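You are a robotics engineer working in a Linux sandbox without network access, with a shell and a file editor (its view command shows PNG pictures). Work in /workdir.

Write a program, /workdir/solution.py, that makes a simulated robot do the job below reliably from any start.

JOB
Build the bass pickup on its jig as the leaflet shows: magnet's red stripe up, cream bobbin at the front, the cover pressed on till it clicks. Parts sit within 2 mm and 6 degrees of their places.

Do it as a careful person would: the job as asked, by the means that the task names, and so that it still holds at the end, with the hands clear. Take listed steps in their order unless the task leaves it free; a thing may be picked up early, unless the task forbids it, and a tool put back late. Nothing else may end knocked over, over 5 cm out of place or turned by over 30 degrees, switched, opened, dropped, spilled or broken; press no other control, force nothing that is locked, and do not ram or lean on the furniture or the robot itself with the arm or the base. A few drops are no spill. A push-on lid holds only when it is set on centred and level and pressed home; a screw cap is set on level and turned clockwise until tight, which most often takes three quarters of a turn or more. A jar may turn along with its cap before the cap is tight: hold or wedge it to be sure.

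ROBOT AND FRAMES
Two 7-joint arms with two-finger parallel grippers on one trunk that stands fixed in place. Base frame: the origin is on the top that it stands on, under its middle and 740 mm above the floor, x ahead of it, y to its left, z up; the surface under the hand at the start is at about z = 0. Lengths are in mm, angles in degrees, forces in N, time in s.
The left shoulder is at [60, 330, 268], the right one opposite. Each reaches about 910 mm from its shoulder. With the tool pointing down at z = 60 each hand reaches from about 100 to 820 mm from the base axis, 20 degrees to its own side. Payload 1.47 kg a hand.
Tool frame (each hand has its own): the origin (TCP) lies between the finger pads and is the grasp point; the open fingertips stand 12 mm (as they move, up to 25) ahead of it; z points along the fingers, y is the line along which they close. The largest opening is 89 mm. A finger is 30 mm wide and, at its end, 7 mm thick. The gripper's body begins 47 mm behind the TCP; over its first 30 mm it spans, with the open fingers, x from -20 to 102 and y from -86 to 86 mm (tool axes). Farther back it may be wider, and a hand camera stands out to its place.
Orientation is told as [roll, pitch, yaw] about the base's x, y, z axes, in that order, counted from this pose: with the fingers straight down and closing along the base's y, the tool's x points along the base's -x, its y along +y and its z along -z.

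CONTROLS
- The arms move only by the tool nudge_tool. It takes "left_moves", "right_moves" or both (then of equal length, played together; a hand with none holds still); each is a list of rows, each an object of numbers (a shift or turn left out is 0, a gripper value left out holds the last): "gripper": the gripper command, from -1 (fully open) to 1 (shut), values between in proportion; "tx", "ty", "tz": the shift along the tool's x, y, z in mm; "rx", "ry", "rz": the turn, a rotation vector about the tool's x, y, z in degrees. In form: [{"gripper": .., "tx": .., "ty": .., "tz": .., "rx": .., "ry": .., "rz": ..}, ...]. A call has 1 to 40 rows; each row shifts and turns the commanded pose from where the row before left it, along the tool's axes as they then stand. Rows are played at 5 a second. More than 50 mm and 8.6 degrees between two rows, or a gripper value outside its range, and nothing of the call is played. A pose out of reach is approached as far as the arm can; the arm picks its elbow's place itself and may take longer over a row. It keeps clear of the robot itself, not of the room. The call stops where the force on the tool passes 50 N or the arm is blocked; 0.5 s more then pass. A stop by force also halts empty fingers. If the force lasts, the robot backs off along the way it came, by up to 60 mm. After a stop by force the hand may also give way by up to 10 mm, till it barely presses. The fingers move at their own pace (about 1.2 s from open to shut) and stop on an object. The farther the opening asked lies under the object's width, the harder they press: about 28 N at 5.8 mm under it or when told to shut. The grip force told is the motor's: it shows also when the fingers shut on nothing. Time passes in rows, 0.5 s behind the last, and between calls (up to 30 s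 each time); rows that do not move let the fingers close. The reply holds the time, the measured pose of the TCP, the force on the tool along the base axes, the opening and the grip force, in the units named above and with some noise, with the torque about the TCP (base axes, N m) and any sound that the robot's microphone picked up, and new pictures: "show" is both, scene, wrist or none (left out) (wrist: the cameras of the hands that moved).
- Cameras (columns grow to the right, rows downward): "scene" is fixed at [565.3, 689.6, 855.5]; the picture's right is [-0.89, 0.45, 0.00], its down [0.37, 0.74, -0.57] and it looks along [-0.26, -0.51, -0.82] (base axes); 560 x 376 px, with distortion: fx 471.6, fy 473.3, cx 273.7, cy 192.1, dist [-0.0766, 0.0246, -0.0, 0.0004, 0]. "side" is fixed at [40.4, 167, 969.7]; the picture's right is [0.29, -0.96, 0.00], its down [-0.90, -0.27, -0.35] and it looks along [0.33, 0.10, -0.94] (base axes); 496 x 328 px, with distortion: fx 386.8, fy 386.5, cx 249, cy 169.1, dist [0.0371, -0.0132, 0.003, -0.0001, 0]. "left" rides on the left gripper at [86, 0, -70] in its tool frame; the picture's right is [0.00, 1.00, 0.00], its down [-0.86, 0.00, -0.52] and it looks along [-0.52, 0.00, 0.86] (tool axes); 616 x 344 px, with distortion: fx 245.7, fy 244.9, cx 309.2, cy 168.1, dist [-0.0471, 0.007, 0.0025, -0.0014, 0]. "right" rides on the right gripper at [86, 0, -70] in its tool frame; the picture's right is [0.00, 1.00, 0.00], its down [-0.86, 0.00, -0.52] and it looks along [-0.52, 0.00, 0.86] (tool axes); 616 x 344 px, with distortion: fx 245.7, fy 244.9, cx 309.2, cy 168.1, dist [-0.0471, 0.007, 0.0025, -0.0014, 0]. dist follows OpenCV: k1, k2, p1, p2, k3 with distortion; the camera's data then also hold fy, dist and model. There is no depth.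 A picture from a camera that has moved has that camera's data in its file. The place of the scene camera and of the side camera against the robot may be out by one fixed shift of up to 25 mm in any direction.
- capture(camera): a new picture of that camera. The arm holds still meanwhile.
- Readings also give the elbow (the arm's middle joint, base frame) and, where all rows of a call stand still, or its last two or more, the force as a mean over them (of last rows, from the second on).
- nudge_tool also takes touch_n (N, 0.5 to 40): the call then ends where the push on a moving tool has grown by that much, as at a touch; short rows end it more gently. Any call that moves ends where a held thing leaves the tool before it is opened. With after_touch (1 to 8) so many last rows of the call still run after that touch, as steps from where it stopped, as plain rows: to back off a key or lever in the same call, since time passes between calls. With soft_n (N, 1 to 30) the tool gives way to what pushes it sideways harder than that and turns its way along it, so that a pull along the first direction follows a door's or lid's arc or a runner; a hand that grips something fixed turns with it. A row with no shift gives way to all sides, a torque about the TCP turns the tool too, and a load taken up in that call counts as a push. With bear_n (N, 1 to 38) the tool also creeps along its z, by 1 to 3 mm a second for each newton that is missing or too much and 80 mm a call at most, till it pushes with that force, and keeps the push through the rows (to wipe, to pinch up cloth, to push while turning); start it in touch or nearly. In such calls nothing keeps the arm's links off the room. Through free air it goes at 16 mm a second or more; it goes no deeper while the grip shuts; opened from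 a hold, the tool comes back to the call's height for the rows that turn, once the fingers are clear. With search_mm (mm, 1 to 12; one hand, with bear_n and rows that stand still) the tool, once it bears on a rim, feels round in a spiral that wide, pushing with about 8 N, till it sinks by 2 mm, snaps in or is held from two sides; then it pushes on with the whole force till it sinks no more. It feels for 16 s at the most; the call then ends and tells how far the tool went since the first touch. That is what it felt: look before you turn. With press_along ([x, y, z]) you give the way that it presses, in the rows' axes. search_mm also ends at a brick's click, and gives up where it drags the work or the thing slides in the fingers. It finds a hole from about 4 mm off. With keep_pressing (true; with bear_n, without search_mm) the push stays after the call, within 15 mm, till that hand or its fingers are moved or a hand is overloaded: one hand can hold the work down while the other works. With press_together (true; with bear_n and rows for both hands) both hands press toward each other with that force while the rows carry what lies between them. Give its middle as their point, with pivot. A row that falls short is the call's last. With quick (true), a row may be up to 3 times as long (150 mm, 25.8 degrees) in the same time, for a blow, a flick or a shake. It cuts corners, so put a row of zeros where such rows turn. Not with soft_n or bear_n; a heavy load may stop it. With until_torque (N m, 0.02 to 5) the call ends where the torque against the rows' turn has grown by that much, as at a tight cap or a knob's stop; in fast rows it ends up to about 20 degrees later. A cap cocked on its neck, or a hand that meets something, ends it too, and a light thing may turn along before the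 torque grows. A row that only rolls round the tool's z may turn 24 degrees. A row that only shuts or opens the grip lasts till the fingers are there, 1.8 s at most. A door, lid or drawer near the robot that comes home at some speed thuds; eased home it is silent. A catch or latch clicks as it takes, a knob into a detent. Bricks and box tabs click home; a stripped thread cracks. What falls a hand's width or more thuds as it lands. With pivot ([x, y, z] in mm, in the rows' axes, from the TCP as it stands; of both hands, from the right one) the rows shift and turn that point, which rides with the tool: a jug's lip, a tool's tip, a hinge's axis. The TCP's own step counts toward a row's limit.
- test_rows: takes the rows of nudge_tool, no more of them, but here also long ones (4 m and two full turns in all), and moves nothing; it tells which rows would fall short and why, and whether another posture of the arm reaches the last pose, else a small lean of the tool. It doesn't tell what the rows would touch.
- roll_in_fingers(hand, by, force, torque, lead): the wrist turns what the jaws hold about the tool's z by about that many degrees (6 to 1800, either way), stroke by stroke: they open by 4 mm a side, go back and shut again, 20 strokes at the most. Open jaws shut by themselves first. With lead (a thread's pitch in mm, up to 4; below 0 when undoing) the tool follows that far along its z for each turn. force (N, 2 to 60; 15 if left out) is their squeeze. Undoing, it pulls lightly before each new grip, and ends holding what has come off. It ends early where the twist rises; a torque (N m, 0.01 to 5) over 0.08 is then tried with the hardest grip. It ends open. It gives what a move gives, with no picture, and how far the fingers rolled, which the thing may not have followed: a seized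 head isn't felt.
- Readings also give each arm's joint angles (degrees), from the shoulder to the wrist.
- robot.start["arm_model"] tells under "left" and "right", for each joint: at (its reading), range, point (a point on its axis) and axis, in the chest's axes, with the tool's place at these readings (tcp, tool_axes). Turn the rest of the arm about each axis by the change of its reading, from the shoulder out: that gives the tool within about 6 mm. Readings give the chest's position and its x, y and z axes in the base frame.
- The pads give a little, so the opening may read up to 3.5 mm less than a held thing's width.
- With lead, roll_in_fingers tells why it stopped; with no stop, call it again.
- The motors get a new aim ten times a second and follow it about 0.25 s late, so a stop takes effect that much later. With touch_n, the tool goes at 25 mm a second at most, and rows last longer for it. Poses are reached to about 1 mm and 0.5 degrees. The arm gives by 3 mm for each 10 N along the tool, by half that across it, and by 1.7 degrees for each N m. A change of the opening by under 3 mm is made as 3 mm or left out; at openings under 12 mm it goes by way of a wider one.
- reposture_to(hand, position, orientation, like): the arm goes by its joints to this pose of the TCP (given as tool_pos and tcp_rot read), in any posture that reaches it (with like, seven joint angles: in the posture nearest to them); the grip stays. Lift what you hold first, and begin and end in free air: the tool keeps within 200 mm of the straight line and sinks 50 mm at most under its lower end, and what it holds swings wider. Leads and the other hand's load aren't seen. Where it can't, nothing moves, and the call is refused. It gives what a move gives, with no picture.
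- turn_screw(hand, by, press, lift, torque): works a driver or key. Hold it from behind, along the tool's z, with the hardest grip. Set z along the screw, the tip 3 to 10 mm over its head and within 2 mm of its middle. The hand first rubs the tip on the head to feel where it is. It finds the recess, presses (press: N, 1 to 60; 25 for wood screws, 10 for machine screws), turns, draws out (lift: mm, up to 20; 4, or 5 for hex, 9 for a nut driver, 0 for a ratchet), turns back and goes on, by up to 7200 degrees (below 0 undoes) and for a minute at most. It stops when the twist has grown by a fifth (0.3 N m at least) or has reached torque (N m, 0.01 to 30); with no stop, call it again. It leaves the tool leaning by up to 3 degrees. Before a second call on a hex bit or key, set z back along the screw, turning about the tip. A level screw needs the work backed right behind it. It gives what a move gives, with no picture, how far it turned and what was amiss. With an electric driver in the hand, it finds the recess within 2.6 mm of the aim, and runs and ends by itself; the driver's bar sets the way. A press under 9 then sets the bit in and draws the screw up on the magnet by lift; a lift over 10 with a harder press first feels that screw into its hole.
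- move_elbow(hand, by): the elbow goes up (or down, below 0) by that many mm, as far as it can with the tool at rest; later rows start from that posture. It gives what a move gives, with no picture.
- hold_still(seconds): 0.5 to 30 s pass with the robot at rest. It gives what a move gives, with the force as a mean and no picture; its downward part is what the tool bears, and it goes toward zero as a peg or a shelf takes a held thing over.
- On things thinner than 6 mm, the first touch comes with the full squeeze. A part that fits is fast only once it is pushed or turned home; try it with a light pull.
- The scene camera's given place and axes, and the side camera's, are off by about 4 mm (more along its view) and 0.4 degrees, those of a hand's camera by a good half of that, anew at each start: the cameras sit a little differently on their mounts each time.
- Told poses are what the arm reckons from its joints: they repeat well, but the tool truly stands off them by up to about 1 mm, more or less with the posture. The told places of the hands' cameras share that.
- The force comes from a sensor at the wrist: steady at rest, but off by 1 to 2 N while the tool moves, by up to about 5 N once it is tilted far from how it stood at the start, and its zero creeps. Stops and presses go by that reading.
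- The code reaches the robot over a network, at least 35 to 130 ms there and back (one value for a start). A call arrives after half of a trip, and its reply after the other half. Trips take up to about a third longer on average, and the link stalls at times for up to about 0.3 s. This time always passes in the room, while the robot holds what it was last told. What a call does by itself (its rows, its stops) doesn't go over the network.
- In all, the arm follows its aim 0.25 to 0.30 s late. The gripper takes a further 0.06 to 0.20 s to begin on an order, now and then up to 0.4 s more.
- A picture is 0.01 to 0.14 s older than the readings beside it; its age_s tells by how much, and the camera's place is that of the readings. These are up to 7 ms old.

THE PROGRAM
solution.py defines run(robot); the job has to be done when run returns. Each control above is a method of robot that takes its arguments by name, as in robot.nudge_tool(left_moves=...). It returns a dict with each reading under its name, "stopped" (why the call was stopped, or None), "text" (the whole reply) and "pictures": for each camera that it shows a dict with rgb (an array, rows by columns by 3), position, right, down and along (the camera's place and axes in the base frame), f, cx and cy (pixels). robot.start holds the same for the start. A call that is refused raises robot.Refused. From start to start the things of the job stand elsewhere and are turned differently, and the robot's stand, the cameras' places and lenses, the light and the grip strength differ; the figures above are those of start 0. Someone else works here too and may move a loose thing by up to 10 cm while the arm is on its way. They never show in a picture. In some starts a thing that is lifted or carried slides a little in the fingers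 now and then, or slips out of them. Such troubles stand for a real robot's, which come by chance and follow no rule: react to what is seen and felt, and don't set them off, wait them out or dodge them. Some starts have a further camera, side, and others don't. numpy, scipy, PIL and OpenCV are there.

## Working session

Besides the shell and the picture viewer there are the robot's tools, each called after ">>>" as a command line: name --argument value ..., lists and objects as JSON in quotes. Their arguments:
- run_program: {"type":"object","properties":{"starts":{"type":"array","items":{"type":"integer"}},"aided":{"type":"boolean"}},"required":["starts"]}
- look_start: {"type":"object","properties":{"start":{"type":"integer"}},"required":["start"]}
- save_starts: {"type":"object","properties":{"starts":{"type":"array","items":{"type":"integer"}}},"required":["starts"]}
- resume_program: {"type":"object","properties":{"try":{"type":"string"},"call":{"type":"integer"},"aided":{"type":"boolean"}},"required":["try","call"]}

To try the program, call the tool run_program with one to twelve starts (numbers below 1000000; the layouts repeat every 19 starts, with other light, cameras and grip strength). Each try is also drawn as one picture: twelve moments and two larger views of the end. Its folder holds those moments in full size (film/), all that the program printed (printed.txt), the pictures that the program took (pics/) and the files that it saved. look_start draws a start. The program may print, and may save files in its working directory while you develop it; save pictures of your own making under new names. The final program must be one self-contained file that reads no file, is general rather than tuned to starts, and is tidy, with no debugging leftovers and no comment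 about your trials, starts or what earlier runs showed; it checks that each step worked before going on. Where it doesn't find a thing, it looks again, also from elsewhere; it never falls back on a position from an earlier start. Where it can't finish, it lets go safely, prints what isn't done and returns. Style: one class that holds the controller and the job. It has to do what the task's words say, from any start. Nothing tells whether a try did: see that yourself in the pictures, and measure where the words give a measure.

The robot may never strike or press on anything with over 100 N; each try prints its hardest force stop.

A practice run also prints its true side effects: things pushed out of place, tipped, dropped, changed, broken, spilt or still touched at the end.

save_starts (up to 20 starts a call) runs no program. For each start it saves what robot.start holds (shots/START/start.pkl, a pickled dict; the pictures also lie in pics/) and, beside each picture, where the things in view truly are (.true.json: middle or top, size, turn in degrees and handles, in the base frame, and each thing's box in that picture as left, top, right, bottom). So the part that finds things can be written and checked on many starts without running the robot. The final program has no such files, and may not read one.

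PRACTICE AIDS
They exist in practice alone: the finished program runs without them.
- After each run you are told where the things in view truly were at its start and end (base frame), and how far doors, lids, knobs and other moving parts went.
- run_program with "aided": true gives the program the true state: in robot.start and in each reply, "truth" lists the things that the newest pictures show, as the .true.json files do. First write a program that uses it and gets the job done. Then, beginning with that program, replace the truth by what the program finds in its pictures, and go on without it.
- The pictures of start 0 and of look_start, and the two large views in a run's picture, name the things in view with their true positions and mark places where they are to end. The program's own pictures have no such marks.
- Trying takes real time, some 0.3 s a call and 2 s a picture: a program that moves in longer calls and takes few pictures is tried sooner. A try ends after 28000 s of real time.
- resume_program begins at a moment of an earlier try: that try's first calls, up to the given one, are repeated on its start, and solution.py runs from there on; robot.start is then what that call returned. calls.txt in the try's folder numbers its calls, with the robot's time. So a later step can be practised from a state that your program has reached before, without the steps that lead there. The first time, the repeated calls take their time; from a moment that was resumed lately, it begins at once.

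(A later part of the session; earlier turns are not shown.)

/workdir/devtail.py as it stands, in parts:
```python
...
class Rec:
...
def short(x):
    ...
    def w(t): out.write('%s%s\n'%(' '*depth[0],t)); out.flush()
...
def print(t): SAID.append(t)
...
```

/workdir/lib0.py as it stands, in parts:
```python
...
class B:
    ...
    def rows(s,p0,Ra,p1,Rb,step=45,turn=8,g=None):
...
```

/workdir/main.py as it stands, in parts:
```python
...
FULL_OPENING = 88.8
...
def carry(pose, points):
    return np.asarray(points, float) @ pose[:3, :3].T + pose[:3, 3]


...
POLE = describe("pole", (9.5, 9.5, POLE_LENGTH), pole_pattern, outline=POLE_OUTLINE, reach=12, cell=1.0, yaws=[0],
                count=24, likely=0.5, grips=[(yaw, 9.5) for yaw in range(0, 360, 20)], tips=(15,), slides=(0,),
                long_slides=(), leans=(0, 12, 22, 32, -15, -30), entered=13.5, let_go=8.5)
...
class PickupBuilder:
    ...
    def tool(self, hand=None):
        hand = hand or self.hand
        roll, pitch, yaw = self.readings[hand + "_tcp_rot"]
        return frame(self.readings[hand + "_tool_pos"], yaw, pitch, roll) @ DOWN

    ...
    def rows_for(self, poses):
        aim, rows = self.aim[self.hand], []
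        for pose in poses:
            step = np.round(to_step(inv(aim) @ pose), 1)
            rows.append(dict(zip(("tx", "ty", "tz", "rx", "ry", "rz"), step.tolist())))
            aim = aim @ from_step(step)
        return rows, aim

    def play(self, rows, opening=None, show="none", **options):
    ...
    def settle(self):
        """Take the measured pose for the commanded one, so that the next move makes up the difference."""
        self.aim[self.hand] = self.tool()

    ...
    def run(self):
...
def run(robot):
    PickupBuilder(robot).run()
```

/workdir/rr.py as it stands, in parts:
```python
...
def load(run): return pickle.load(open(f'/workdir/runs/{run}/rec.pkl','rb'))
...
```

View /workdir/view/a.png

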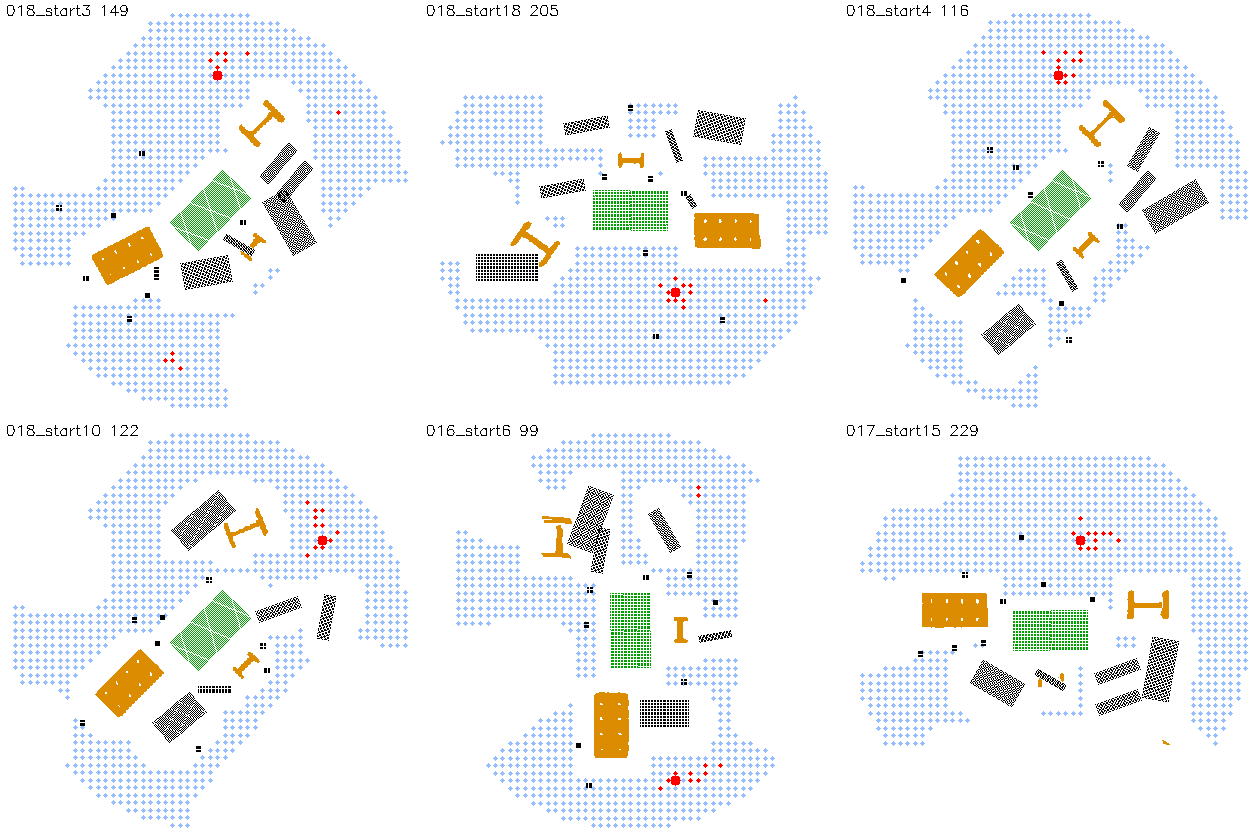

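```bash
cd /workdir && cat build.sh && cat > chaos.py <<'EOF'

def JOB(b, P_PART=0.5, P_POLE=0.4):
    rng=np.random.default_rng(int(abs(b.readings['left_tool_pos'][0]*1000+b.readings['right_tool_pos'][1]*10+np.asarray(b.robot.start['pictures']['left']['rgb']).sum()))%2**31)
    armed=[False]; first=[True]
    ins=b.insert; fol=b.follow; per=b.persist
    def insert(seat):
        armed[0]=first[0] and rng.random()<(P_POLE if b.held.kind is POLE else P_PART); first[0]=False
        return ins(seat)
    def follow(poses,opening=None,show='none',**k):
        if not (armed[0] and b.held): return fol(poses,opening,show,**k)
        armed[0]=False
        near=[i for i,p in enumerate(poses) if norm(p[:2,3]-b.jig[:2,3])<(70 if b.held.kind is POLE else 130)] or [len(poses)-1]
        i=int(rng.choice(near)); rows,aim=b.rows_for(poses[:i+2]); rows[min(i,len(rows)-1)]['gripper']=float(np.clip(1-2*(b.held.width+14)/FULL_OPENING,-1,1))
        kind=b.held.kind; b.held=None
        b.play(rows+[{}]*4); b.settle(); b.look_again_at=b.tool()[:2,3]
        r=b.robot.capture(camera='scene'); r2=b.robot.capture(camera=b.hand)
        word={'baseplate':'baseplate','magnet':'bar magnet','cover':'cover','pole':'pole piece'}.get(kind.name,kind.name)
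        seen={tuple(t['centre']):t for rr in (r,r2) for t in (rr.get('truth') or []) if word in t['name'] and 'rest' not in t['name']}
        b.w('DROP %s at %s: %s'%(kind.name,short(carry(inv(b.jig),b.tool()[:3,3])),'; '.join('%s tilt %s z%s'%(short(carry(inv(b.jig),t['centre']).round()),t.get('tilt'),t.get('foot_top_z')) for t in seen.values() if kind is not POLE or not (t['centre'][2] in (13,35) and t.get('tilt',0)<3))))
        raise RuntimeError('the part slipped out of the fingers (made to)')
    def persist(step,subject):
        first[0]=True
        try: per(step,subject)
        except RuntimeError as e:
            b.w('GAVE UP')
            if not isinstance(subject,int): raise
            raise
    b.insert=insert; b.follow=follow; b.persist=persist
    b.run()
EOF
./build.sh chaos.py && python -c "import solution" && python - <<'EOF'
import json,glob
t=json.load(open(sorted(glob.glob('/workdir/shots/5/pics/*scene*true.json'))[0])); print(t.keys())
EOF
grep -n "truth" runs/0*/printed.txt | head -2; grep -rn "truth" *.py | grep -v "^lay\|^chaos\|^solution" | head -5
```

```text
#!/bin/bash
# ./build.sh          -> main + dev tail ; ./build.sh x.py -> plus an experiment ; ./build.sh final -> main only
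cd /workdir
if [ "$1" = final ]; then cp main.py solution.py; else cat main.py devtail.py $1 > solution.py; fi
python -c "import solution"
dict_keys(['time_s', 'things'])
col.py:3:def truth(s):
col.py:16:    L=pickle.load(open(f'runs/010_start{s}/log.pkl','rb')); T=truth(s); ms=[]
e2.py:3:    def truth(name,near=None):
e2.py:4:        ts=[t for t in s.reply.get('truth',[]) if t['name']==name]
e2.py:11:        t=truth(name)
```

>>> run_program --starts '[19,20,22,23,25,26,27,28,32,34,36,37]' --aided true

```text
start 19: the program ran to its end; ended at 1090 s after 503 calls; force stops 0; side effects: none; picture: runs/019_start19/film.png
truly, at the start (base frame, mm): brass baseplate middle [306.0, 337.0, 9.0], turned 92.0 degrees; bar magnet middle [465.0, 210.0, 3.0], turned 51.0 degrees; cream bobbin middle [564.0, 228.0, 7.0], turned -124.0 degrees; black bobbin middle [532.0, 348.0, 7.0], turned -142.0 degrees; pole piece middle [263.0, 59.0, 13.0], turned 118.0 degrees; pole piece middle [203.0, 186.0, 13.0], turned 112.0 degrees; pole piece middle [68.0, 160.0, 13.0], turned 114.0 degrees; pole piece middle [350.0, 56.0, 13.0], turned -12.0 degrees; pole piece middle [514.0, 253.0, 13.0], turned 174.0 degrees; pole piece middle [435.0, 242.0, 5.0], turned 45.0 degrees; pole piece middle [214.0, 276.0, 13.0], turned -15.0 degrees; pole piece middle [390.0, 159.0, 13.0], turned 141.0 degrees; pickup cover middle [291.0, -16.0, 11.0], turned -154.0 degrees; leaflet middle [608.0, 16.0, 133.0], turned -146.0 degrees; magnet rest middle [424.0, 127.0, 5.0], turned -135.0 degrees; pole rack middle [191.0, 92.0, 7.0], turned -135.0 degrees
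truly, at the end (base frame, mm): brass baseplate middle [353.0, 198.0, 29.0], turned 45.0 degrees; bar magnet middle [354.0, 198.0, 25.0], turned 45.0 degrees; cream bobbin middle [345.0, 207.0, 35.0], turned -135.0 degrees; black bobbin middle [361.0, 190.0, 35.0], turned -135.0 degrees; pole piece middle [365.0, 227.0, 35.0], turned -138.0 degrees; pole piece middle [351.0, 213.0, 35.0], turned -171.0 degrees; pole piece middle [382.0, 210.0, 35.0], turned -147.0 degrees; pole piece middle [368.0, 197.0, 35.0], turned 11.0 degrees; pole piece middle [324.0, 187.0, 35.0], turned -146.0 degrees; pole piece middle [341.0, 170.0, 35.0], turned -161.0 degrees; pole piece middle [355.0, 184.0, 35.0], turned 177.0 degrees; pole piece middle [338.0, 200.0, 35.0], turned -149.0 degrees; pickup cover middle [383.0, 125.0, 17.0], turned -141.0 degrees; magnet rest middle [424.0, 127.0, 5.0], turned -135.0 degrees; pole rack middle [191.0, 92.0, 7.0], turned -135.0 degrees; leaflet middle [608.0, 16.0, 133.0], turned -146.0 degrees
10 setbacks; Stopped: too many setbacks. Not fitted: cover; poles in: 8 of 8.

start 20: the program ran to its end; ended at 2595 s after 1099 calls; force stops 0; side effects: none; picture: runs/019_start20/film.png
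truly, at the start (base frame, mm): brass baseplate middle [623.0, 223.0, 9.0], turned -115.0 degrees; bar magnet middle [392.0, 135.0, 5.0], turned -22.0 degrees; cream bobbin middle [567.0, 253.0, 7.0], turned -148.0 degrees; black bobbin middle [535.0, 315.0, 7.0], turned -136.0 degrees; pole piece middle [349.0, -85.0, 13.0], turned -41.0 degrees; pole piece middle [466.0, 300.0, 13.0], turned -114.0 degrees; pole piece middle [482.0, 178.0, 13.0], turned 62.0 degrees; pole piece middle [525.0, 89.0, 13.0], turned -175.0 degrees; pole piece middle [261.0, 229.0, 13.0], turned 28.0 degrees; pole piece middle [233.0, 243.0, 13.0], turned -23.0 degrees; pole piece middle [200.0, -27.0, 13.0], turned -174.0 degrees; pole piece middle [342.0, 256.0, 13.0], turned -109.0 degrees; pickup cover middle [401.0, 2.0, 11.0], turned -155.0 degrees; leaflet middle [575.0, -54.0, 133.0], turned -135.0 degrees; baseplate rest middle [456.0, 371.0, 6.0], turned -135.0 degrees; magnet rest middle [414.0, 119.0, 5.0], turned -139.0 degrees
truly, at the end (base frame, mm): brass baseplate middle [354.0, 198.0, 29.0], turned -135.0 degrees; bar magnet middle [354.0, 198.0, 25.0], turned 45.0 degrees; cream bobbin middle [346.0, 207.0, 35.0], turned 45.0 degrees; black bobbin middle [362.0, 190.0, 35.0], turned -135.0 degrees; pole piece middle [382.0, 210.0, 35.0], turned -102.0 degrees; pole piece middle [357.0, 201.0, 46.0], turned 116.0 degrees; pole piece middle [353.0, 213.0, 35.0], turned 126.0 degrees; pole piece middle [325.0, 187.0, 35.0], turned -145.0 degrees; pole piece middle [365.0, 227.0, 35.0], turned 103.0 degrees; pole piece middle [356.0, 184.0, 35.0], turned -150.0 degrees; pole piece middle [339.0, 200.0, 35.0], turned -74.0 degrees; pole piece middle [369.0, 197.0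, 35.0], turned 166.0 degrees; pickup cover middle [401.0, 2.0, 11.0], turned -155.0 degrees; magnet rest middle [417.0, 115.0, 5.0], turned -146.0 degrees; pole rack middle [191.0, 92.0, 7.0], turned -135.0 degrees; baseplate rest middle [456.0, 371.0, 6.0], turned -135.0 degrees
21 setbacks; Stopped: too many setbacks. Not fitted: cover; poles in: 7 of 8.

start 22: the program ran to its end; ended at 1159 s after 537 calls; force stops 0; side effects: none; picture: runs/019_start22/film.png
truly, at the start (base frame, mm): brass baseplate middle [509.0, 172.0, 17.0], turned 120.0 degrees; bar magnet middle [410.0, 129.0, 5.0], turned 151.0 degrees; cream bobbin middle [499.0, 227.0, 7.0], turned -128.0 degrees; black bobbin middle [492.0, 294.0, 7.0], turned -130.0 degrees; pole piece middle [102.0, 61.0, 13.0], turned -47.0 degrees; pole piece middle [245.0, 73.0, 5.0], turned 7.0 degrees; pole piece middle [156.0, 188.0, 13.0], turned 41.0 degrees; pole piece middle [215.0, 313.0, 13.0], turned -178.0 degrees; pole piece middle [190.0, -21.0, 13.0], turned 35.0 degrees; pole piece middle [419.0, 173.0, 13.0], turned 27.0 degrees; pole piece middle [226.0, 26.0, 13.0], turned 167.0 degrees; pole piece middle [46.0, 203.0, 13.0], turned -105.0 degrees; pickup cover middle [346.0, 71.0, 11.0], turned -173.0 degrees; leaflet middle [623.0, 4.0, 133.0], turned -138.0 degrees; magnet rest middle [438.0, 124.0, 5.0], turned -128.0 degrees; baseplate rest middle [456.0, 371.0, 6.0], turned -135.0 degrees
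truly, at the end (base frame, mm): brass baseplate middle [354.0, 198.0, 29.0], turned 45.0 degrees; bar magnet middle [354.0, 198.0, 25.0], turned -135.0 degrees; cream bobbin middle [346.0, 206.0, 35.0], turned -135.0 degrees; black bobbin middle [362.0, 190.0, 35.0], turned -135.0 degrees; pole piece middle [369.0, 196.0, 35.0], turned -7.0 degrees; pole piece middle [342.0, 170.0, 35.0], turned 146.0 degrees; pole piece middle [353.0, 212.0, 35.0], turned 146.0 degrees; pole piece middle [366.0, 226.0, 35.0], turned -123.0 degrees; pole piece middle [339.0, 199.0, 35.0], turned 147.0 degrees; pole piece middle [326.0, 186.0, 35.0], turned 79.0 degrees; pole piece middle [355.0, 183.0, 35.0], turned -59.0 degrees; pole piece middle [382.0, 210.0, 35.0], turned 11.0 degrees; pickup cover middle [354.0, 198.0, 33.0], turned -135.0 degrees; magnet rest middle [440.0, 122.0, 5.0], turned -125.0 degrees; pole rack middle [188.0, 107.0, 7.0], turned -153.0 degrees; baseplate rest middle [456.0, 371.0, 6.0], turned -135.0 degrees
6 setbacks; The pickup is built and the cover has clicked.

start 23: the program ran to its end; ended at 1031 s after 398 calls; force stops 0; side effects: none; picture: runs/019_start23/film.png
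truly, at the start (base frame, mm): brass baseplate middle [605.0, 205.0, 9.0], turned -150.0 degrees; bar magnet middle [386.0, 67.0, 3.0], turned -58.0 degrees; cream bobbin middle [529.0, 235.0, 7.0], turned -132.0 degrees; black bobbin middle [542.0, 320.0, 7.0], turned 58.0 degrees; pole piece middle [232.0, 321.0, 13.0], turned 59.0 degrees; pole piece middle [457.0, 292.0, 13.0], turned 1.0 degrees; pole piece middle [284.0, 285.0, 13.0], turned 36.0 degrees; pole piece middle [390.0, -66.0, 13.0], turned 45.0 degrees; pole piece middle [494.0, 165.0, 13.0], turned 122.0 degrees; pole piece middle [313.0, 230.0, 13.0], turned 124.0 degrees; pole piece middle [376.0, 10.0, 13.0], turned -112.0 degrees; pickup cover middle [267.0, -47.0, 11.0], turned -137.0 degrees; leaflet middle [572.0, -64.0, 133.0], turned -135.0 degrees; baseplate rest middle [456.0, 371.0, 6.0], turned -135.0 degrees; magnet rest middle [424.0, 127.0, 5.0], turned -135.0 degrees; pole rack middle [191.0, 92.0, 7.0], turned -135.0 degrees
truly, at the end (base frame, mm): brass baseplate middle [354.0, 198.0, 29.0], turned -135.0 degrees; bar magnet middle [356.0, 196.0, 28.0], turned 46.0 degrees; cream bobbin middle [529.0, 235.0, 7.0], turned -132.0 degrees; black bobbin middle [542.0, 320.0, 7.0], turned 58.0 degrees; pole piece middle [232.0, 321.0, 13.0], turned 59.0 degrees; pole piece middle [457.0, 292.0, 13.0], turned 1.0 degrees; pole piece middle [284.0, 285.0, 13.0], turned 36.0 degrees; pole piece middle [390.0, -66.0, 13.0], turned 45.0 degrees; pole piece middle [56.0, 57.0, 13.0], turned 159.0 degrees; pole piece middle [494.0, 165.0, 13.0], turned 122.0 degrees; pole piece middle [313.0, 230.0, 13.0], turned 124.0 degrees; pole piece middle [376.0, 10.0, 13.0], turned -112.0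 degrees; pickup cover middle [267.0, -47.0, 11.0], turned -137.0 degrees; duct tape middle [219.0, -446.0, 24.0], turned -115.0 degrees; pole rack middle [191.0, 92.0, 7.0], turned -135.0 degrees; magnet rest middle [424.0, 127.0, 5.0], turned -135.0 degrees
9 setbacks; Stopped: too many setbacks. Not fitted: magnet, cream bobbin, black bobbin, cover; poles in: 0 of 8.

start 25: the program ran to its end; ended at 2002 s after 899 calls; force stops 1, the hardest at 50 N; side effects: none; picture: runs/019_start25/film.png
truly, at the start (base frame, mm): brass baseplate middle [177.0, -43.0, 17.0], turned 76.0 degrees; bar magnet middle [431.0, -272.0, 3.0], turned -173.0 degrees; cream bobbin middle [329.0, -60.0, 7.0], turned -60.0 degrees; black bobbin middle [197.0, -96.0, 7.0], turned -93.0 degrees; pole piece middle [380.0, -148.0, 13.0], turned 6.0 degrees; pole piece middle [368.0, -365.0, 13.0], turned -76.0 degrees; pole piece middle [432.0, -204.0, 13.0], turned 73.0 degrees; pole piece middle [171.0, -248.0, 13.0], turned 67.0 degrees; pole piece middle [178.0, -178.0, 13.0], turned 36.0 degrees; pole piece middle [176.0, -573.0, 13.0], turned 176.0 degrees; pole piece middle [154.0, -492.0, 13.0], turned 163.0 degrees; pole piece middle [291.0, -153.0, 13.0], turned 136.0 degrees; pickup cover middle [328.0, -431.0, 11.0], turned 5.0 degrees; leaflet middle [604.0, -223.0, 133.0], turned -93.0 degrees; pole rack middle [220.0, -450.0, 7.0], turned -90.0 degrees; magnet rest middle [360.0, -260.0, 5.0], turned -90.0 degrees
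truly, at the end (base frame, mm): brass baseplate middle [261.0, -260.0, 29.0], turned 90.0 degrees; bar magnet middle [260.0, -260.0, 25.0], turned -90.0 degrees; cream bobbin middle [249.0, -260.0, 35.0], turned 90.0 degrees; black bobbin middle [272.0, -260.0, 35.0], turned -90.0 degrees; pole piece middle [272.0, -288.0, 35.0], turned -69.0 degrees; pole piece middle [249.0, -250.0, 35.0], turned 11.0 degrees; pole piece middle [272.0, -250.0, 35.0], turned 87.0 degrees; pole piece middle [249.0, -231.0, 35.0], turned 124.0 degrees; pole piece middle [249.0, -269.0, 35.0], turned 73.0 degrees; pole piece middle [272.0, -231.0, 35.0], turned 56.0 degrees; pole piece middle [249.0, -288.0, 35.0], turned -79.0 degrees; pole piece middle [272.0, -269.0, 35.0], turned 123.0 degrees; pickup cover middle [261.0, -260.0, 33.0], turned 90.0 degrees; magnet rest middle [360.0, -260.0, 5.0], turned -90.0 degrees; pole rack middle [220.0, -450.0, 7.0], turned -90.0 degrees; baseplate rest middle [112.0, -75.0, 6.0], turned -92.0 degrees
17 setbacks; The pickup is built and the cover has clicked.

start 26: the program ran to its end; ended at 2288 s after 1137 calls; force stops 0; side effects: none; picture: runs/019_start26/film.png
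truly, at the start (base frame, mm): brass baseplate middle [331.0, 348.0, 9.0], turned 137.0 degrees; bar magnet middle [495.0, 213.0, 3.0], turned 84.0 degrees; cream bobbin middle [551.0, 188.0, 7.0], turned -104.0 degrees; black bobbin middle [484.0, 288.0, 7.0], turned 45.0 degrees; pole piece middle [367.0, -18.0, 13.0], turned 100.0 degrees; pole piece middle [217.0, 6.0, 13.0], turned 12.0 degrees; pole piece middle [262.0, -16.0, 13.0], turned -137.0 degrees; pole piece middle [312.0, 246.0, 13.0], turned -120.0 degrees; pole piece middle [217.0, 335.0, 13.0], turned 100.0 degrees; pole piece middle [247.0, 166.0, 13.0], turned -79.0 degrees; pole piece middle [157.0, 246.0, 13.0], turned 54.0 degrees; pole piece middle [234.0, 212.0, 13.0], turned 115.0 degrees; pickup cover middle [331.0, 70.0, 11.0], turned -7.0 degrees; leaflet middle [611.0, 5.0, 133.0], turned -139.0 degrees; magnet rest middle [424.0, 127.0, 5.0], turned -135.0 degrees; baseplate rest middle [456.0, 371.0, 6.0], turned -135.0 degrees
truly, at the end (base frame, mm): brass baseplate middle [353.0, 198.0, 29.0], turned 45.0 degrees; bar magnet middle [353.0, 198.0, 25.0], turned -135.0 degrees; cream bobbin middle [344.0, 207.0, 35.0], turned 45.0 degrees; black bobbin middle [361.0, 190.0, 35.0], turned 45.0 degrees; pole piece middle [334.0, 130.0, 13.0], turned 167.0 degrees; pole piece middle [354.0, 183.0, 35.0], turned 125.0 degrees; pole piece middle [324.0, 186.0, 35.0], turned -34.0 degrees; pole piece middle [365.0, 226.0, 35.0], turned -56.0 degrees; pole piece middle [338.0, 200.0, 35.0], turned 144.0 degrees; pole piece middle [351.0, 213.0, 35.0], turned 13.0 degrees; pole piece middle [368.0, 196.0, 35.0], turned -128.0 degrees; pole piece middle [381.0, 210.0, 35.0], turned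 -124.0 degrees; pickup cover middle [331.0, 70.0, 11.0], turned -7.0 degrees; duct tape middle [219.0, -446.0, 24.0], turned -115.0 degrees; baseplate rest middle [456.0, 371.0, 6.0], turned -135.0 degrees
12 setbacks; Stopped: too many setbacks. Not fitted: cover; poles in: 7 of 8.

start 27: the program ran to its end; ended at 1113 s after 486 calls; force stops 0; side effects: none; picture: runs/019_start27/film.png
truly, at the start (base frame, mm): brass baseplate middle [268.0, 131.0, 16.0], turned -1.0 degrees; bar magnet middle [358.0, 101.0, 9.0], turned 128.0 degrees; cream bobbin middle [133.0, 155.0, 7.0], turned 31.0 degrees; black bobbin middle [143.0, 40.0, 7.0], turned -18.0 degrees; pole piece middle [514.0, 29.0, 13.0], turned -150.0 degrees; pole piece middle [242.0, 229.0, 13.0], turned -98.0 degrees; pole piece middle [625.0, 131.0, 13.0], turned -106.0 degrees; pole piece middle [603.0, -96.0, 13.0], turned -75.0 degrees; pole piece middle [260.0, -104.0, 13.0], turned 42.0 degrees; pole piece middle [387.0, -114.0, 13.0], turned 68.0 degrees; pole piece middle [589.0, 11.0, 13.0], turned 34.0 degrees; pole piece middle [350.0, -143.0, 13.0], turned 168.0 degrees; pickup cover middle [470.0, 156.0, 11.0], turned -18.0 degrees; pole rack middle [500.0, -30.0, 7.0], turned 0.0 degrees; leaflet middle [396.0, 367.0, 133.0], turned 0.0 degrees; magnet rest middle [319.0, 129.0, 5.0], turned 1.0 degrees
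truly, at the end (base frame, mm): brass baseplate middle [310.0, 10.0, 29.0], turned 0.0 degrees; bar magnet middle [311.0, 10.0, 25.0], turned 0.0 degrees; cream bobbin middle [311.0, -2.0, 35.0], turned 0.0 degrees; black bobbin middle [310.0, 21.0, 35.0], turned 0.0 degrees; pole piece middle [301.0, 21.0, 35.0], turned -144.0 degrees; pole piece middle [282.0, 21.0, 35.0], turned -124.0 degrees; pole piece middle [339.0, -2.0, 35.0], turned -146.0 degrees; pole piece middle [282.0, -2.0, 35.0], turned -101.0 degrees; pole piece middle [320.0, 21.0, 35.0], turned 100.0 degrees; pole piece middle [320.0, -2.0, 35.0], turned 33.0 degrees; pole piece middle [339.0, 21.0, 35.0], turned 170.0 degrees; pole piece middle [301.0, -2.0, 35.0], turned 122.0 degrees; pickup cover middle [310.0, 10.0, 33.0], turned 0.0 degrees; leaflet middle [396.0, 367.0, 133.0], turned 0.0 degrees; magnet rest middle [320.0, 134.0, 5.0], turned -8.0 degrees; pole rack middle [500.0, -30.0, 7.0], turned 0.0 degrees
8 setbacks; The pickup is built and the cover has clicked.

start 28: the program ran to its end; ended at 1290 s after 539 calls; force stops 0; side effects: none; picture: runs/019_start28/film.png
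truly, at the start (base frame, mm): brass baseplate middle [595.0, 334.0, 9.0], turned 138.0 degrees; bar magnet middle [468.0, 180.0, 3.0], turned -11.0 degrees; cream bobbin middle [580.0, 193.0, 7.0], turned -114.0 degrees; black bobbin middle [531.0, 237.0, 7.0], turned 45.0 degrees; pole piece middle [421.0, 300.0, 13.0], turned -77.0 degrees; pole piece middle [331.0, -73.0, 13.0], turned -157.0 degrees; pole piece middle [176.0, 179.0, 13.0], turned -113.0 degrees; pole piece middle [372.0, 108.0, 13.0], turned 69.0 degrees; pole piece middle [333.0, 86.0, 13.0], turned 61.0 degrees; pole piece middle [248.0, 212.0, 13.0], turned 80.0 degrees; pole piece middle [275.0, 241.0, 13.0], turned -12.0 degrees; pole piece middle [106.0, 47.0, 13.0], turned -147.0 degrees; pickup cover middle [444.0, 54.0, 11.0], turned -134.0 degrees; leaflet middle [606.0, -21.0, 133.0], turned -138.0 degrees; magnet rest middle [424.0, 127.0, 5.0], turned -135.0 degrees; baseplate rest middle [456.0, 371.0, 6.0], turned -135.0 degrees
truly, at the end (base frame, mm): brass baseplate middle [354.0, 198.0, 29.0], turned 45.0 degrees; bar magnet middle [354.0, 198.0, 25.0], turned 45.0 degrees; cream bobbin middle [463.0, 175.0, 11.0], turned -151.0 degrees; black bobbin middle [531.0, 237.0, 7.0], turned 45.0 degrees; pole piece middle [421.0, 300.0, 13.0], turned -77.0 degrees; pole piece middle [331.0, -73.0, 13.0], turned -157.0 degrees; pole piece middle [176.0, 179.0, 13.0], turned -113.0 degrees; pole piece middle [372.0, 108.0, 13.0], turned 69.0 degrees; pole piece middle [333.0, 86.0, 13.0], turned 61.0 degrees; pole piece middle [248.0, 212.0, 13.0], turned 80.0 degrees; pole piece middle [275.0, 241.0, 13.0], turned -12.0 degrees; pole piece middle [106.0, 47.0, 13.0], turned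 -147.0 degrees; pickup cover middle [444.0, 54.0, 11.0], turned -134.0 degrees; leaflet middle [606.0, -21.0, 133.0], turned -138.0 degrees; duct tape middle [219.0, -446.0, 24.0], turned -115.0 degrees; parts bin middle [990.0, 353.0, 63.0], turned -133.0 degrees
8 setbacks; Stopped: too many setbacks. Not fitted: cream bobbin, black bobbin, cover; poles in: 0 of 8.

start 32: the program ran to its end; ended at 1376 s after 517 calls; force stops 0; side effects: none; picture: runs/019_start32/film.png
truly, at the start (base frame, mm): brass baseplate middle [271.0, 306.0, 18.0], turned -139.0 degrees; bar magnet middle [367.0, 95.0, 3.0], turned -75.0 degrees; cream bobbin middle [536.0, 203.0, 7.0], turned 157.0 degrees; black bobbin middle [475.0, 351.0, 7.0], turned -116.0 degrees; pole piece middle [301.0, 238.0, 13.0], turned 55.0 degrees; pole piece middle [442.0, 185.0, 13.0], turned 143.0 degrees; pole piece middle [71.0, 66.0, 13.0], turned -115.0 degrees; pole piece middle [437.0, 53.0, 13.0], turned -16.0 degrees; pole piece middle [491.0, 146.0, 13.0], turned 137.0 degrees; pole piece middle [84.0, 147.0, 13.0], turned 103.0 degrees; pole piece middle [238.0, 204.0, 13.0], turned -103.0 degrees; pole piece middle [399.0, 31.0, 13.0], turned 118.0 degrees; pickup cover middle [248.0, -28.0, 11.0], turned 168.0 degrees; leaflet middle [628.0, 9.0, 133.0], turned -138.0 degrees; magnet rest middle [424.0, 127.0, 5.0], turned -135.0 degrees; baseplate rest middle [315.0, 348.0, 6.0], turned -117.0 degrees
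truly, at the end (base frame, mm): brass baseplate middle [354.0, 198.0, 29.0], turned -135.0 degrees; bar magnet middle [355.0, 111.0, 3.0], turned 14.0 degrees; cream bobbin middle [536.0, 203.0, 7.0], turned 157.0 degrees; black bobbin middle [479.0, 346.0, 7.0], turned -120.0 degrees; pole piece middle [278.0, 261.0, 5.0], turned 42.0 degrees; pole piece middle [442.0, 185.0, 13.0], turned 143.0 degrees; pole piece middle [71.0, 66.0, 13.0], turned -115.0 degrees; pole piece middle [437.0, 53.0, 13.0], turned -16.0 degrees; pole piece middle [491.0, 146.0, 13.0], turned 137.0 degrees; pole piece middle [84.0, 147.0, 13.0], turned 103.0 degrees; pole piece middle [238.0, 204.0, 13.0], turned -103.0 degrees; pole piece middle [399.0, 31.0, 13.0], turned 118.0 degrees; pickup cover middle [248.0, -28.0, 11.0], turned 168.0 degrees; baseplate rest middle [315.0, 348.0, 6.0], turned -117.0 degrees; magnet rest middle [424.0, 127.0, 5.0], turned -135.0 degrees; duct tape middle [219.0, -446.0, 24.0], turned -115.0 degrees
9 setbacks; Stopped: too many setbacks. Not fitted: magnet, cream bobbin, black bobbin, cover; poles in: 0 of 8.

start 34: the program ran to its end; ended at 905 s after 415 calls; force stops 0; side effects: none; picture: runs/019_start34/film.png
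truly, at the start (base frame, mm): brass baseplate middle [560.0, -89.0, 9.0], turned 75.0 degrees; bar magnet middle [341.0, -108.0, 13.0], turned 152.0 degrees; cream bobbin middle [477.0, -156.0, 7.0], turned -161.0 degrees; black bobbin middle [477.0, -93.0, 7.0], turned -161.0 degrees; pole piece middle [145.0, -45.0, 13.0], turned 4.0 degrees; pole piece middle [77.0, -57.0, 13.0], turned 26.0 degrees; pole piece middle [167.0, 102.0, 13.0], turned -176.0 degrees; pole piece middle [326.0, 84.0, 13.0], turned 148.0 degrees; pole piece middle [205.0, -35.0, 13.0], turned -174.0 degrees; pole piece middle [281.0, 178.0, 13.0], turned -8.0 degrees; pole piece middle [425.0, 53.0, 13.0], turned -128.0 degrees; pole piece middle [244.0, 48.0, 13.0], turned -83.0 degrees; pickup cover middle [232.0, -118.0, 11.0], turned 148.0 degrees; leaflet middle [359.0, -310.0, 133.0], turned -175.0 degrees; magnet rest middle [340.0, -110.0, 5.0], turned 180.0 degrees; baseplate rest middle [535.0, 40.0, 6.0], turned 180.0 degrees
truly, at the end (base frame, mm): brass baseplate middle [340.0, -10.0, 29.0], turned 0.0 degrees; bar magnet middle [341.0, -11.0, 25.0], turned 180.0 degrees; cream bobbin middle [340.0, 1.0, 35.0], turned 180.0 degrees; black bobbin middle [340.0, -22.0, 35.0], turned 180.0 degrees; pole piece middle [368.0, -22.0, 35.0], turned 77.0 degrees; pole piece middle [349.0, -22.0, 35.0], turned 56.0 degrees; pole piece middle [311.0, 1.0, 35.0], turned -122.0 degrees; pole piece middle [368.0, 1.0, 35.0], turned -169.0 degrees; pole piece middle [330.0, 1.0, 35.0], turned 124.0 degrees; pole piece middle [311.0, -22.0, 35.0], turned -11.0 degrees; pole piece middle [349.0, 1.0, 35.0], turned -79.0 degrees; pole piece middle [330.0, -22.0, 35.0], turned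 -25.0 degrees; pickup cover middle [340.0, -10.0, 33.0], turned -180.0 degrees; magnet rest middle [340.0, -110.0, 5.0], turned 180.0 degrees; leaflet middle [359.0, -310.0, 133.0], turned -175.0 degrees; pole rack middle [150.0, 30.0, 7.0], turned 180.0 degrees
5 setbacks; The pickup is built and the cover has clicked.

start 36: the program ran to its end; ended at 1767 s after 805 calls; force stops 1, the hardest at 50 N; side effects: none; picture: runs/019_start36/film.png
truly, at the start (base frame, mm): brass baseplate middle [233.0, 276.0, 9.0], turned -73.0 degrees; bar magnet middle [406.0, 110.0, 13.0], turned -172.0 degrees; cream bobbin middle [487.0, 153.0, 7.0], turned 71.0 degrees; black bobbin middle [491.0, 287.0, 7.0], turned -128.0 degrees; pole piece middle [247.0, 54.0, 13.0], turned 47.0 degrees; pole piece middle [195.0, -103.0, 13.0], turned 164.0 degrees; pole piece middle [142.0, 171.0, 13.0], turned 107.0 degrees; pole piece middle [62.0, 61.0, 13.0], turned -11.0 degrees; pole piece middle [373.0, 278.0, 13.0], turned 157.0 degrees; pole piece middle [145.0, -41.0, 13.0], turned -40.0 degrees; pole piece middle [313.0, 42.0, 13.0], turned -48.0 degrees; pole piece middle [313.0, -152.0, 13.0], turned -151.0 degrees; pickup cover middle [255.0, -14.0, 11.0], turned -135.0 degrees; leaflet middle [548.0, -52.0, 133.0], turned -134.0 degrees; baseplate rest middle [421.0, 336.0, 6.0], turned -135.0 degrees; magnet rest middle [385.0, 103.0, 5.0], turned -145.0 degrees
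truly, at the end (base frame, mm): brass baseplate middle [319.0, 162.0, 29.0], turned -135.0 degrees; bar magnet middle [319.0, 162.0, 25.0], turned -135.0 degrees; cream bobbin middle [311.0, 171.0, 35.0], turned -135.0 degrees; black bobbin middle [327.0, 154.0, 35.0], turned -135.0 degrees; pole piece middle [317.0, 177.0, 35.0], turned 167.0 degrees; pole piece middle [290.0, 151.0, 35.0], turned -75.0 degrees; pole piece middle [330.0, 191.0, 35.0], turned -144.0 degrees; pole piece middle [271.0, 150.0, 35.0], turned -6.0 degrees; pole piece middle [336.0, 232.0, 13.0], turned -22.0 degrees; pole piece middle [304.0, 164.0, 35.0], turned 76.0 degrees; pole piece middle [274.0, 132.0, 27.0], turned -94.0 degrees; pole piece middle [347.0, 175.0, 35.0], turned 104.0 degrees; pickup cover middle [255.0, -14.0, 11.0], turned -135.0 degrees; baseplate rest middle [421.0, 336.0, 6.0], turned -135.0 degrees; magnet rest middle [383.0, 100.0, 5.0], turned -144.0 degrees; pole rack middle [156.0, 57.0, 7.0], turned -135.0 degrees
13 setbacks; Stopped: too many setbacks. Not fitted: cover; poles in: 5 of 8.

start 37: the program ran to its end; ended at 494 s after 208 calls; force stops 0; side effects: none; picture: runs/019_start37/film.png
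truly, at the start (base frame, mm): brass baseplate middle [64.0, -104.0, 9.0], turned -4.0 degrees; bar magnet middle [398.0, 140.0, 3.0], turned -70.0 degrees; cream bobbin middle [221.0, 181.0, 7.0], turned 7.0 degrees; black bobbin middle [171.0, 53.0, 7.0], turned 6.0 degrees; pole piece middle [362.0, -245.0, 13.0], turned -170.0 degrees; pole piece middle [257.0, 78.0, 13.0], turned -160.0 degrees; pole piece middle [496.0, -211.0, 13.0], turned -115.0 degrees; pole piece middle [351.0, 73.0, 13.0], turned -163.0 degrees; pole piece middle [419.0, 44.0, 13.0], turned 120.0 degrees; pole piece middle [310.0, 217.0, 13.0], turned 7.0 degrees; pole piece middle [340.0, -77.0, 13.0], turned 68.0 degrees; pole piece middle [431.0, 30.0, 5.0], turned 33.0 degrees; pickup cover middle [491.0, 179.0, 11.0], turned 173.0 degrees; pole rack middle [500.0, -30.0, 7.0], turned 0.0 degrees; leaflet middle [384.0, 349.0, 133.0], turned 0.0 degrees; magnet rest middle [310.0, 110.0, 5.0], turned 0.0 degrees
truly, at the end (base frame, mm): brass baseplate middle [310.0, 10.0, 29.0], turned 0.0 degrees; bar magnet middle [405.0, 103.0, 6.0], turned -69.0 degrees; cream bobbin middle [221.0, 181.0, 7.0], turned 7.0 degrees; black bobbin middle [171.0, 53.0, 7.0], turned 6.0 degrees; pole piece middle [362.0, -245.0, 13.0], turned -170.0 degrees; pole piece middle [257.0, 78.0, 13.0], turned -160.0 degrees; pole piece middle [496.0, -211.0, 13.0], turned -115.0 degrees; pole piece middle [351.0, 73.0, 13.0], turned -163.0 degrees; pole piece middle [419.0, 44.0, 13.0], turned 120.0 degrees; pole piece middle [310.0, 217.0, 13.0], turned 7.0 degrees; pole piece middle [340.0, -77.0, 13.0], turned 68.0 degrees; pole piece middle [431.0, 30.0, 5.0], turned 33.0 degrees; pickup cover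 middle [491.0, 179.0, 11.0], turned 173.0 degrees; magnet rest middle [310.0, 110.0, 5.0], turned 0.0 degrees; pole rack middle [500.0, -30.0, 7.0], turned 0.0 degrees; leaflet middle [384.0, 349.0, 133.0], turned 0.0 degrees
8 setbacks; Stopped: too many setbacks. Not fitted: magnet, cream bobbin, black bobbin, cover; poles in: 0 of 8.
```

```bash
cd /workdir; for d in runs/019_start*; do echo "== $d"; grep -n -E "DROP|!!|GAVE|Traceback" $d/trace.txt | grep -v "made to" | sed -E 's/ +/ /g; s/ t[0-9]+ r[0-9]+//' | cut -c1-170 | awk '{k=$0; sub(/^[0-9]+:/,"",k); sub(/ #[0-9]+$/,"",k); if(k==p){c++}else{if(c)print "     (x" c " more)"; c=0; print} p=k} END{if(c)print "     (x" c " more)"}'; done
```

```text
== runs/019_start19
160: DROP pole at [-4.6,-34.8,98.4]: [-88.0,27.0,5.0] tilt 90 z[-1.0, 10.0]; [29.0,-60.0,5.0] tilt 90 z[-1.0, 11.0]
360: DROP pole at [-52.5,51.2,96.9]: [-79.0,67.0,5.0] tilt 90 z[0.0, 10.0]; [10.0,11.0,35.0] tilt 180 z[22.0, 47.0]
423: DROP cover at [0.5,0.5,87.9]: [14.0,10.0,48.0] tilt 25 z[19.0, 77.0]
446: !! the fingers met something beside the cover #397
467: !! the cover could not be measured #407
     (x5 more)
599:GAVE UP
== runs/019_start20
34: DROP baseplate at [-0.5,0.4,74.1]: [2.0,8.0,33.0] tilt 4 z[19.0, 46.0]
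63: !! the baseplate could not be measured #45
126: DROP magnet at [12.0,0.4,76.3]: [3.0,15.0,26.0] tilt 18 z[22.0, 31.0]
169: !! the magnet does not sit right #107
196: !! the part slipped out of the fingers #123
251: DROP black bobbin at [-79.1,25.3,91.3]: [-100.0,39.0,11.0] tilt 7 z[0.0, 23.0]
294: !! the black bobbin does not sit right #187
     (x1 more)
362: !! the part slipped out of the fingers #222
441: DROP pole at [-9.7,-10.9,96.1]: [9.0,18.0,46.0] tilt 90 z[39.0, 53.0]
483: DROP pole at [8.5,-12.0,97.4]: [-8.0,1.0,46.0] tilt 90 z[40.0, 52.0]; [9.0,18.0,46.0] tilt 90 z[39.0, 53.0]
524: DROP pole at [53.4,14.4,96.4]: [94.0,53.0,5.0] tilt 90 z[-2.0, 12.0]; [-11.0,6.0,46.0] tilt 90 z[39.0, 52.0]; [9.0,18.0,46.0] tilt 90 z[39.0, 53.0]
565: DROP pole at [-30.4,-1.8,97.4]: [94.0,53.0,5.0] tilt 90 z[-2.0, 12.0]; [-12.0,7.0,46.0] tilt 90 z[39.0, 53.0]; [9.0,18.0,46.0] tilt 90 z[39.0, 53.0]; [-30.0,-11.0,60
800: !! no pole stands there #624
     (x2 more)
1026: !! the left hand did not get where it was sent #842
     (x1 more)
1119: !! the fingers met something beside the lying pole #930
1192: !! no pole stands there #1004
1273: !! neither hand reaches the lying pole #1097
1274:GAVE UP
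== runs/019_start22
61: DROP magnet at [10.8,38.3,75.9]: [4.0,61.0,3.0] tilt 0 z[0.0, 6.0]
247: DROP pole at [-28.3,12.0,97.7]: [165.0,12.0,5.0] tilt 90 z[-2.0, 11.0]; [-23.0,13.0,54.0] tilt 0 z[41.0, 66.0]
326: DROP pole at [8.7,11.9,97.6]: [11.0,92.0,5.0] tilt 90 z[-2.0, 12.0]; [-47.0,104.0,5.0] tilt 90 z[-1.0, 11.0]
432: DROP pole at [27.6,11.7,96.9]: [6.0,96.0,5.0] tilt 90 z[-2.0, 12.0]
511: DROP cover at [37.6,33.4,87.4]: [58.0,59.0,15.0] tilt 9 z[0.0, 31.0]
546: !! the cover did not go in #505
== runs/019_start23
33: DROP baseplate at [-0.5,-1.0,73.4]: [-16.0,53.0,14.0] tilt 12 z[0.0, 28.0]
89: DROP magnet at [-0.8,0.6,76.6]: [0.0,1.0,28.0] tilt 90 z[22.0, 34.0]
135: !! the magnet could not be measured #103
189: !! the magnet is not between the fingers #142
251: !! no magnet was found #199
     (x1 more)
353: !! the fingers met something beside the magnet #284
416: !! no magnet was found #342
     (x1 more)
475:GAVE UP
== runs/019_start25
78: !! the magnet did not go in #85
134: DROP cream bobbin at [-24.7,-0.9,78.8]: [-100.0,40.0,9.0] tilt 11 z[0.0, 17.0]
283: DROP pole at [23.3,-4.7,98.1]: [2.0,15.0,54.0] tilt 0 z[41.0, 66.0]; [-147.0,26.0,5.0] tilt 90 z[-2.0, 11.0]
321: !! the pole does not stand in its hole #324
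358: !! the pole did not go in #367
     (x1 more)
459: !! the fingers met something beside the pole #469
510: !! the pole did not go in #528
     (x3 more)
622: !! the part slipped out of the fingers #651
657: !! the pole did not go in #688
676: !! the fingers met something beside the pole #703
722: !! the part slipped out of the fingers #742
761: DROP pole at [0.3,22.0,97.6]: [-81.0,78.0,5.0] tilt 90 z[-2.0, 12.0]; [10.0,12.0,34.0] tilt 180 z[22.0, 47.0]
854: !! the cover did not go in #865
== runs/019_start26
34: DROP baseplate at [-44.7,-61.3,74.3]: [-53.0,-72.0,14.0] tilt 5 z[-1.0, 28.0]
211: DROP pole at [14.7,-18.6,97.7]: [21.0,-64.0,5.0] tilt 90 z[0.0, 10.0]
253: DROP pole at [48.3,15.6,96.1]: [63.0,33.0,13.0] tilt 90 z[6.0, 19.0]; [21.0,-64.0,5.0] tilt 90 z[0.0, 10.0]
356: DROP pole at [-14.2,12.1,98.0]: [63.0,33.0,13.0] tilt 90 z[6.0, 19.0]; [21.0,66.0,5.0] tilt 90 z[-1.0, 11.0]
506: !! no pole stands there #445
     (x1 more)
642: !! neither hand reaches the lying pole #585
723: !! the left hand did not get where it was sent #733
788: !! neither hand reaches the lying pole #798
860: !! the fingers met something beside the lying pole #943
929: !! no pole lies there #1070
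994: !! no pole stands there #1135
995:GAVE UP
== runs/019_start27
35: DROP baseplate at [-9.2,23.9,73.9]: [-23.0,62.0,13.0] tilt 10 z[0.0, 26.0]
137: DROP cream bobbin at [0.9,-12.1,78.9]: [-22.0,95.0,7.0] tilt 0 z[0.0, 13.0]
193: DROP black bobbin at [-57.0,22.3,91.4]: [-96.0,40.0,12.0] tilt 7 z[0.0, 24.0]
274: DROP pole at [-22.8,-44.8,96.9]: [-42.0,-84.0,5.0] tilt 90 z[-2.0, 11.0]
316: DROP pole at [9.8,-11.6,97.3]: [-42.0,-84.0,5.0] tilt 90 z[-2.0, 11.0]
376: DROP pole at [-8.3,11.7,97.4]: [-42.0,-84.0,5.0] tilt 90 z[-2.0, 11.0]; [5.0,74.0,5.0] tilt 90 z[0.0, 10.0]
411: !! no pole stands there #330
541: DROP cover at [0.9,-0.8,89.5]: [-0.0,0.0,34.0] tilt 0 z[23.0, 46.0]
== runs/019_start28
87: DROP cream bobbin at [-20.0,8.5,78.4]: [-61.0,94.0,11.0] tilt 90 z[0.0, 23.0]
161: !! the cream bobbin could not be measured #130
     (x6 more)
630:GAVE UP
== runs/019_start32
36: DROP baseplate at [0.0,0.4,73.4]: [-4.0,-59.0,13.0] tilt 10 z[0.0, 27.0]
93: DROP magnet at [28.1,36.5,75.7]: [60.0,63.0,3.0] tilt 180 z[0.0, 6.0]
167: !! the magnet could not be measured #134
243: !! the fingers met something beside the magnet #196
     (x2 more)
475: !! the magnet could not be measured #387
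555: !! the fingers met something beside the magnet #453
631: !! the magnet could not be measured #515
632:GAVE UP
== runs/019_start34
36: !! the part slipped out of the fingers #32
108: DROP magnet at [-27.1,-63.2,75.8]: [-40.0,-89.0,3.0] tilt 0 z[0.0, 6.0]
219: !! the part slipped out of the fingers #166
369: DROP pole at [32.8,-15.8,97.0]: [38.0,-68.0,5.0] tilt 90 z[-2.0, 11.0]
401: !! the part slipped out of the fingers #330
== runs/019_start36
90: DROP cream bobbin at [-40.0,32.1,78.4]: [-60.0,54.0,13.0] tilt 9 z[-1.0, 26.0]
146: DROP black bobbin at [0.3,11.5,91.2]: [0.0,13.0,35.0] tilt 0 z[28.0, 41.0]
181: DROP pole at [-29.0,-11.0,97.0]: [-62.0,-36.0,13.0] tilt 90 z[6.0, 19.0]
257: DROP pole at [19.6,-11.2,97.4]: [-62.0,-36.0,13.0] tilt 90 z[6.0, 19.0]; [53.0,-10.0,27.0] tilt 90 z[21.0, 32.0]
299: DROP pole at [-11.3,-0.9,99.7]: [-62.0,-36.0,13.0] tilt 90 z[6.0, 19.0]; [53.0,-10.0,27.0] tilt 90 z[21.0, 32.0]
382: !! no pole stands there #327
     (x2 more)
584: !! the lying pole is not between the fingers #533
649: !! no pole stands there #599
727: !! the lying pole is not between the fingers #676
792: !! no pole stands there #741
     (x1 more)
855:GAVE UP
== runs/019_start37
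61: !! the part slipped out of the fingers #51
108: !! the fingers met something beside the magnet #84
     (x3 more)
267: !! the right hand did not get where it was sent #200
     (x2 more)
282:GAVE UP
```

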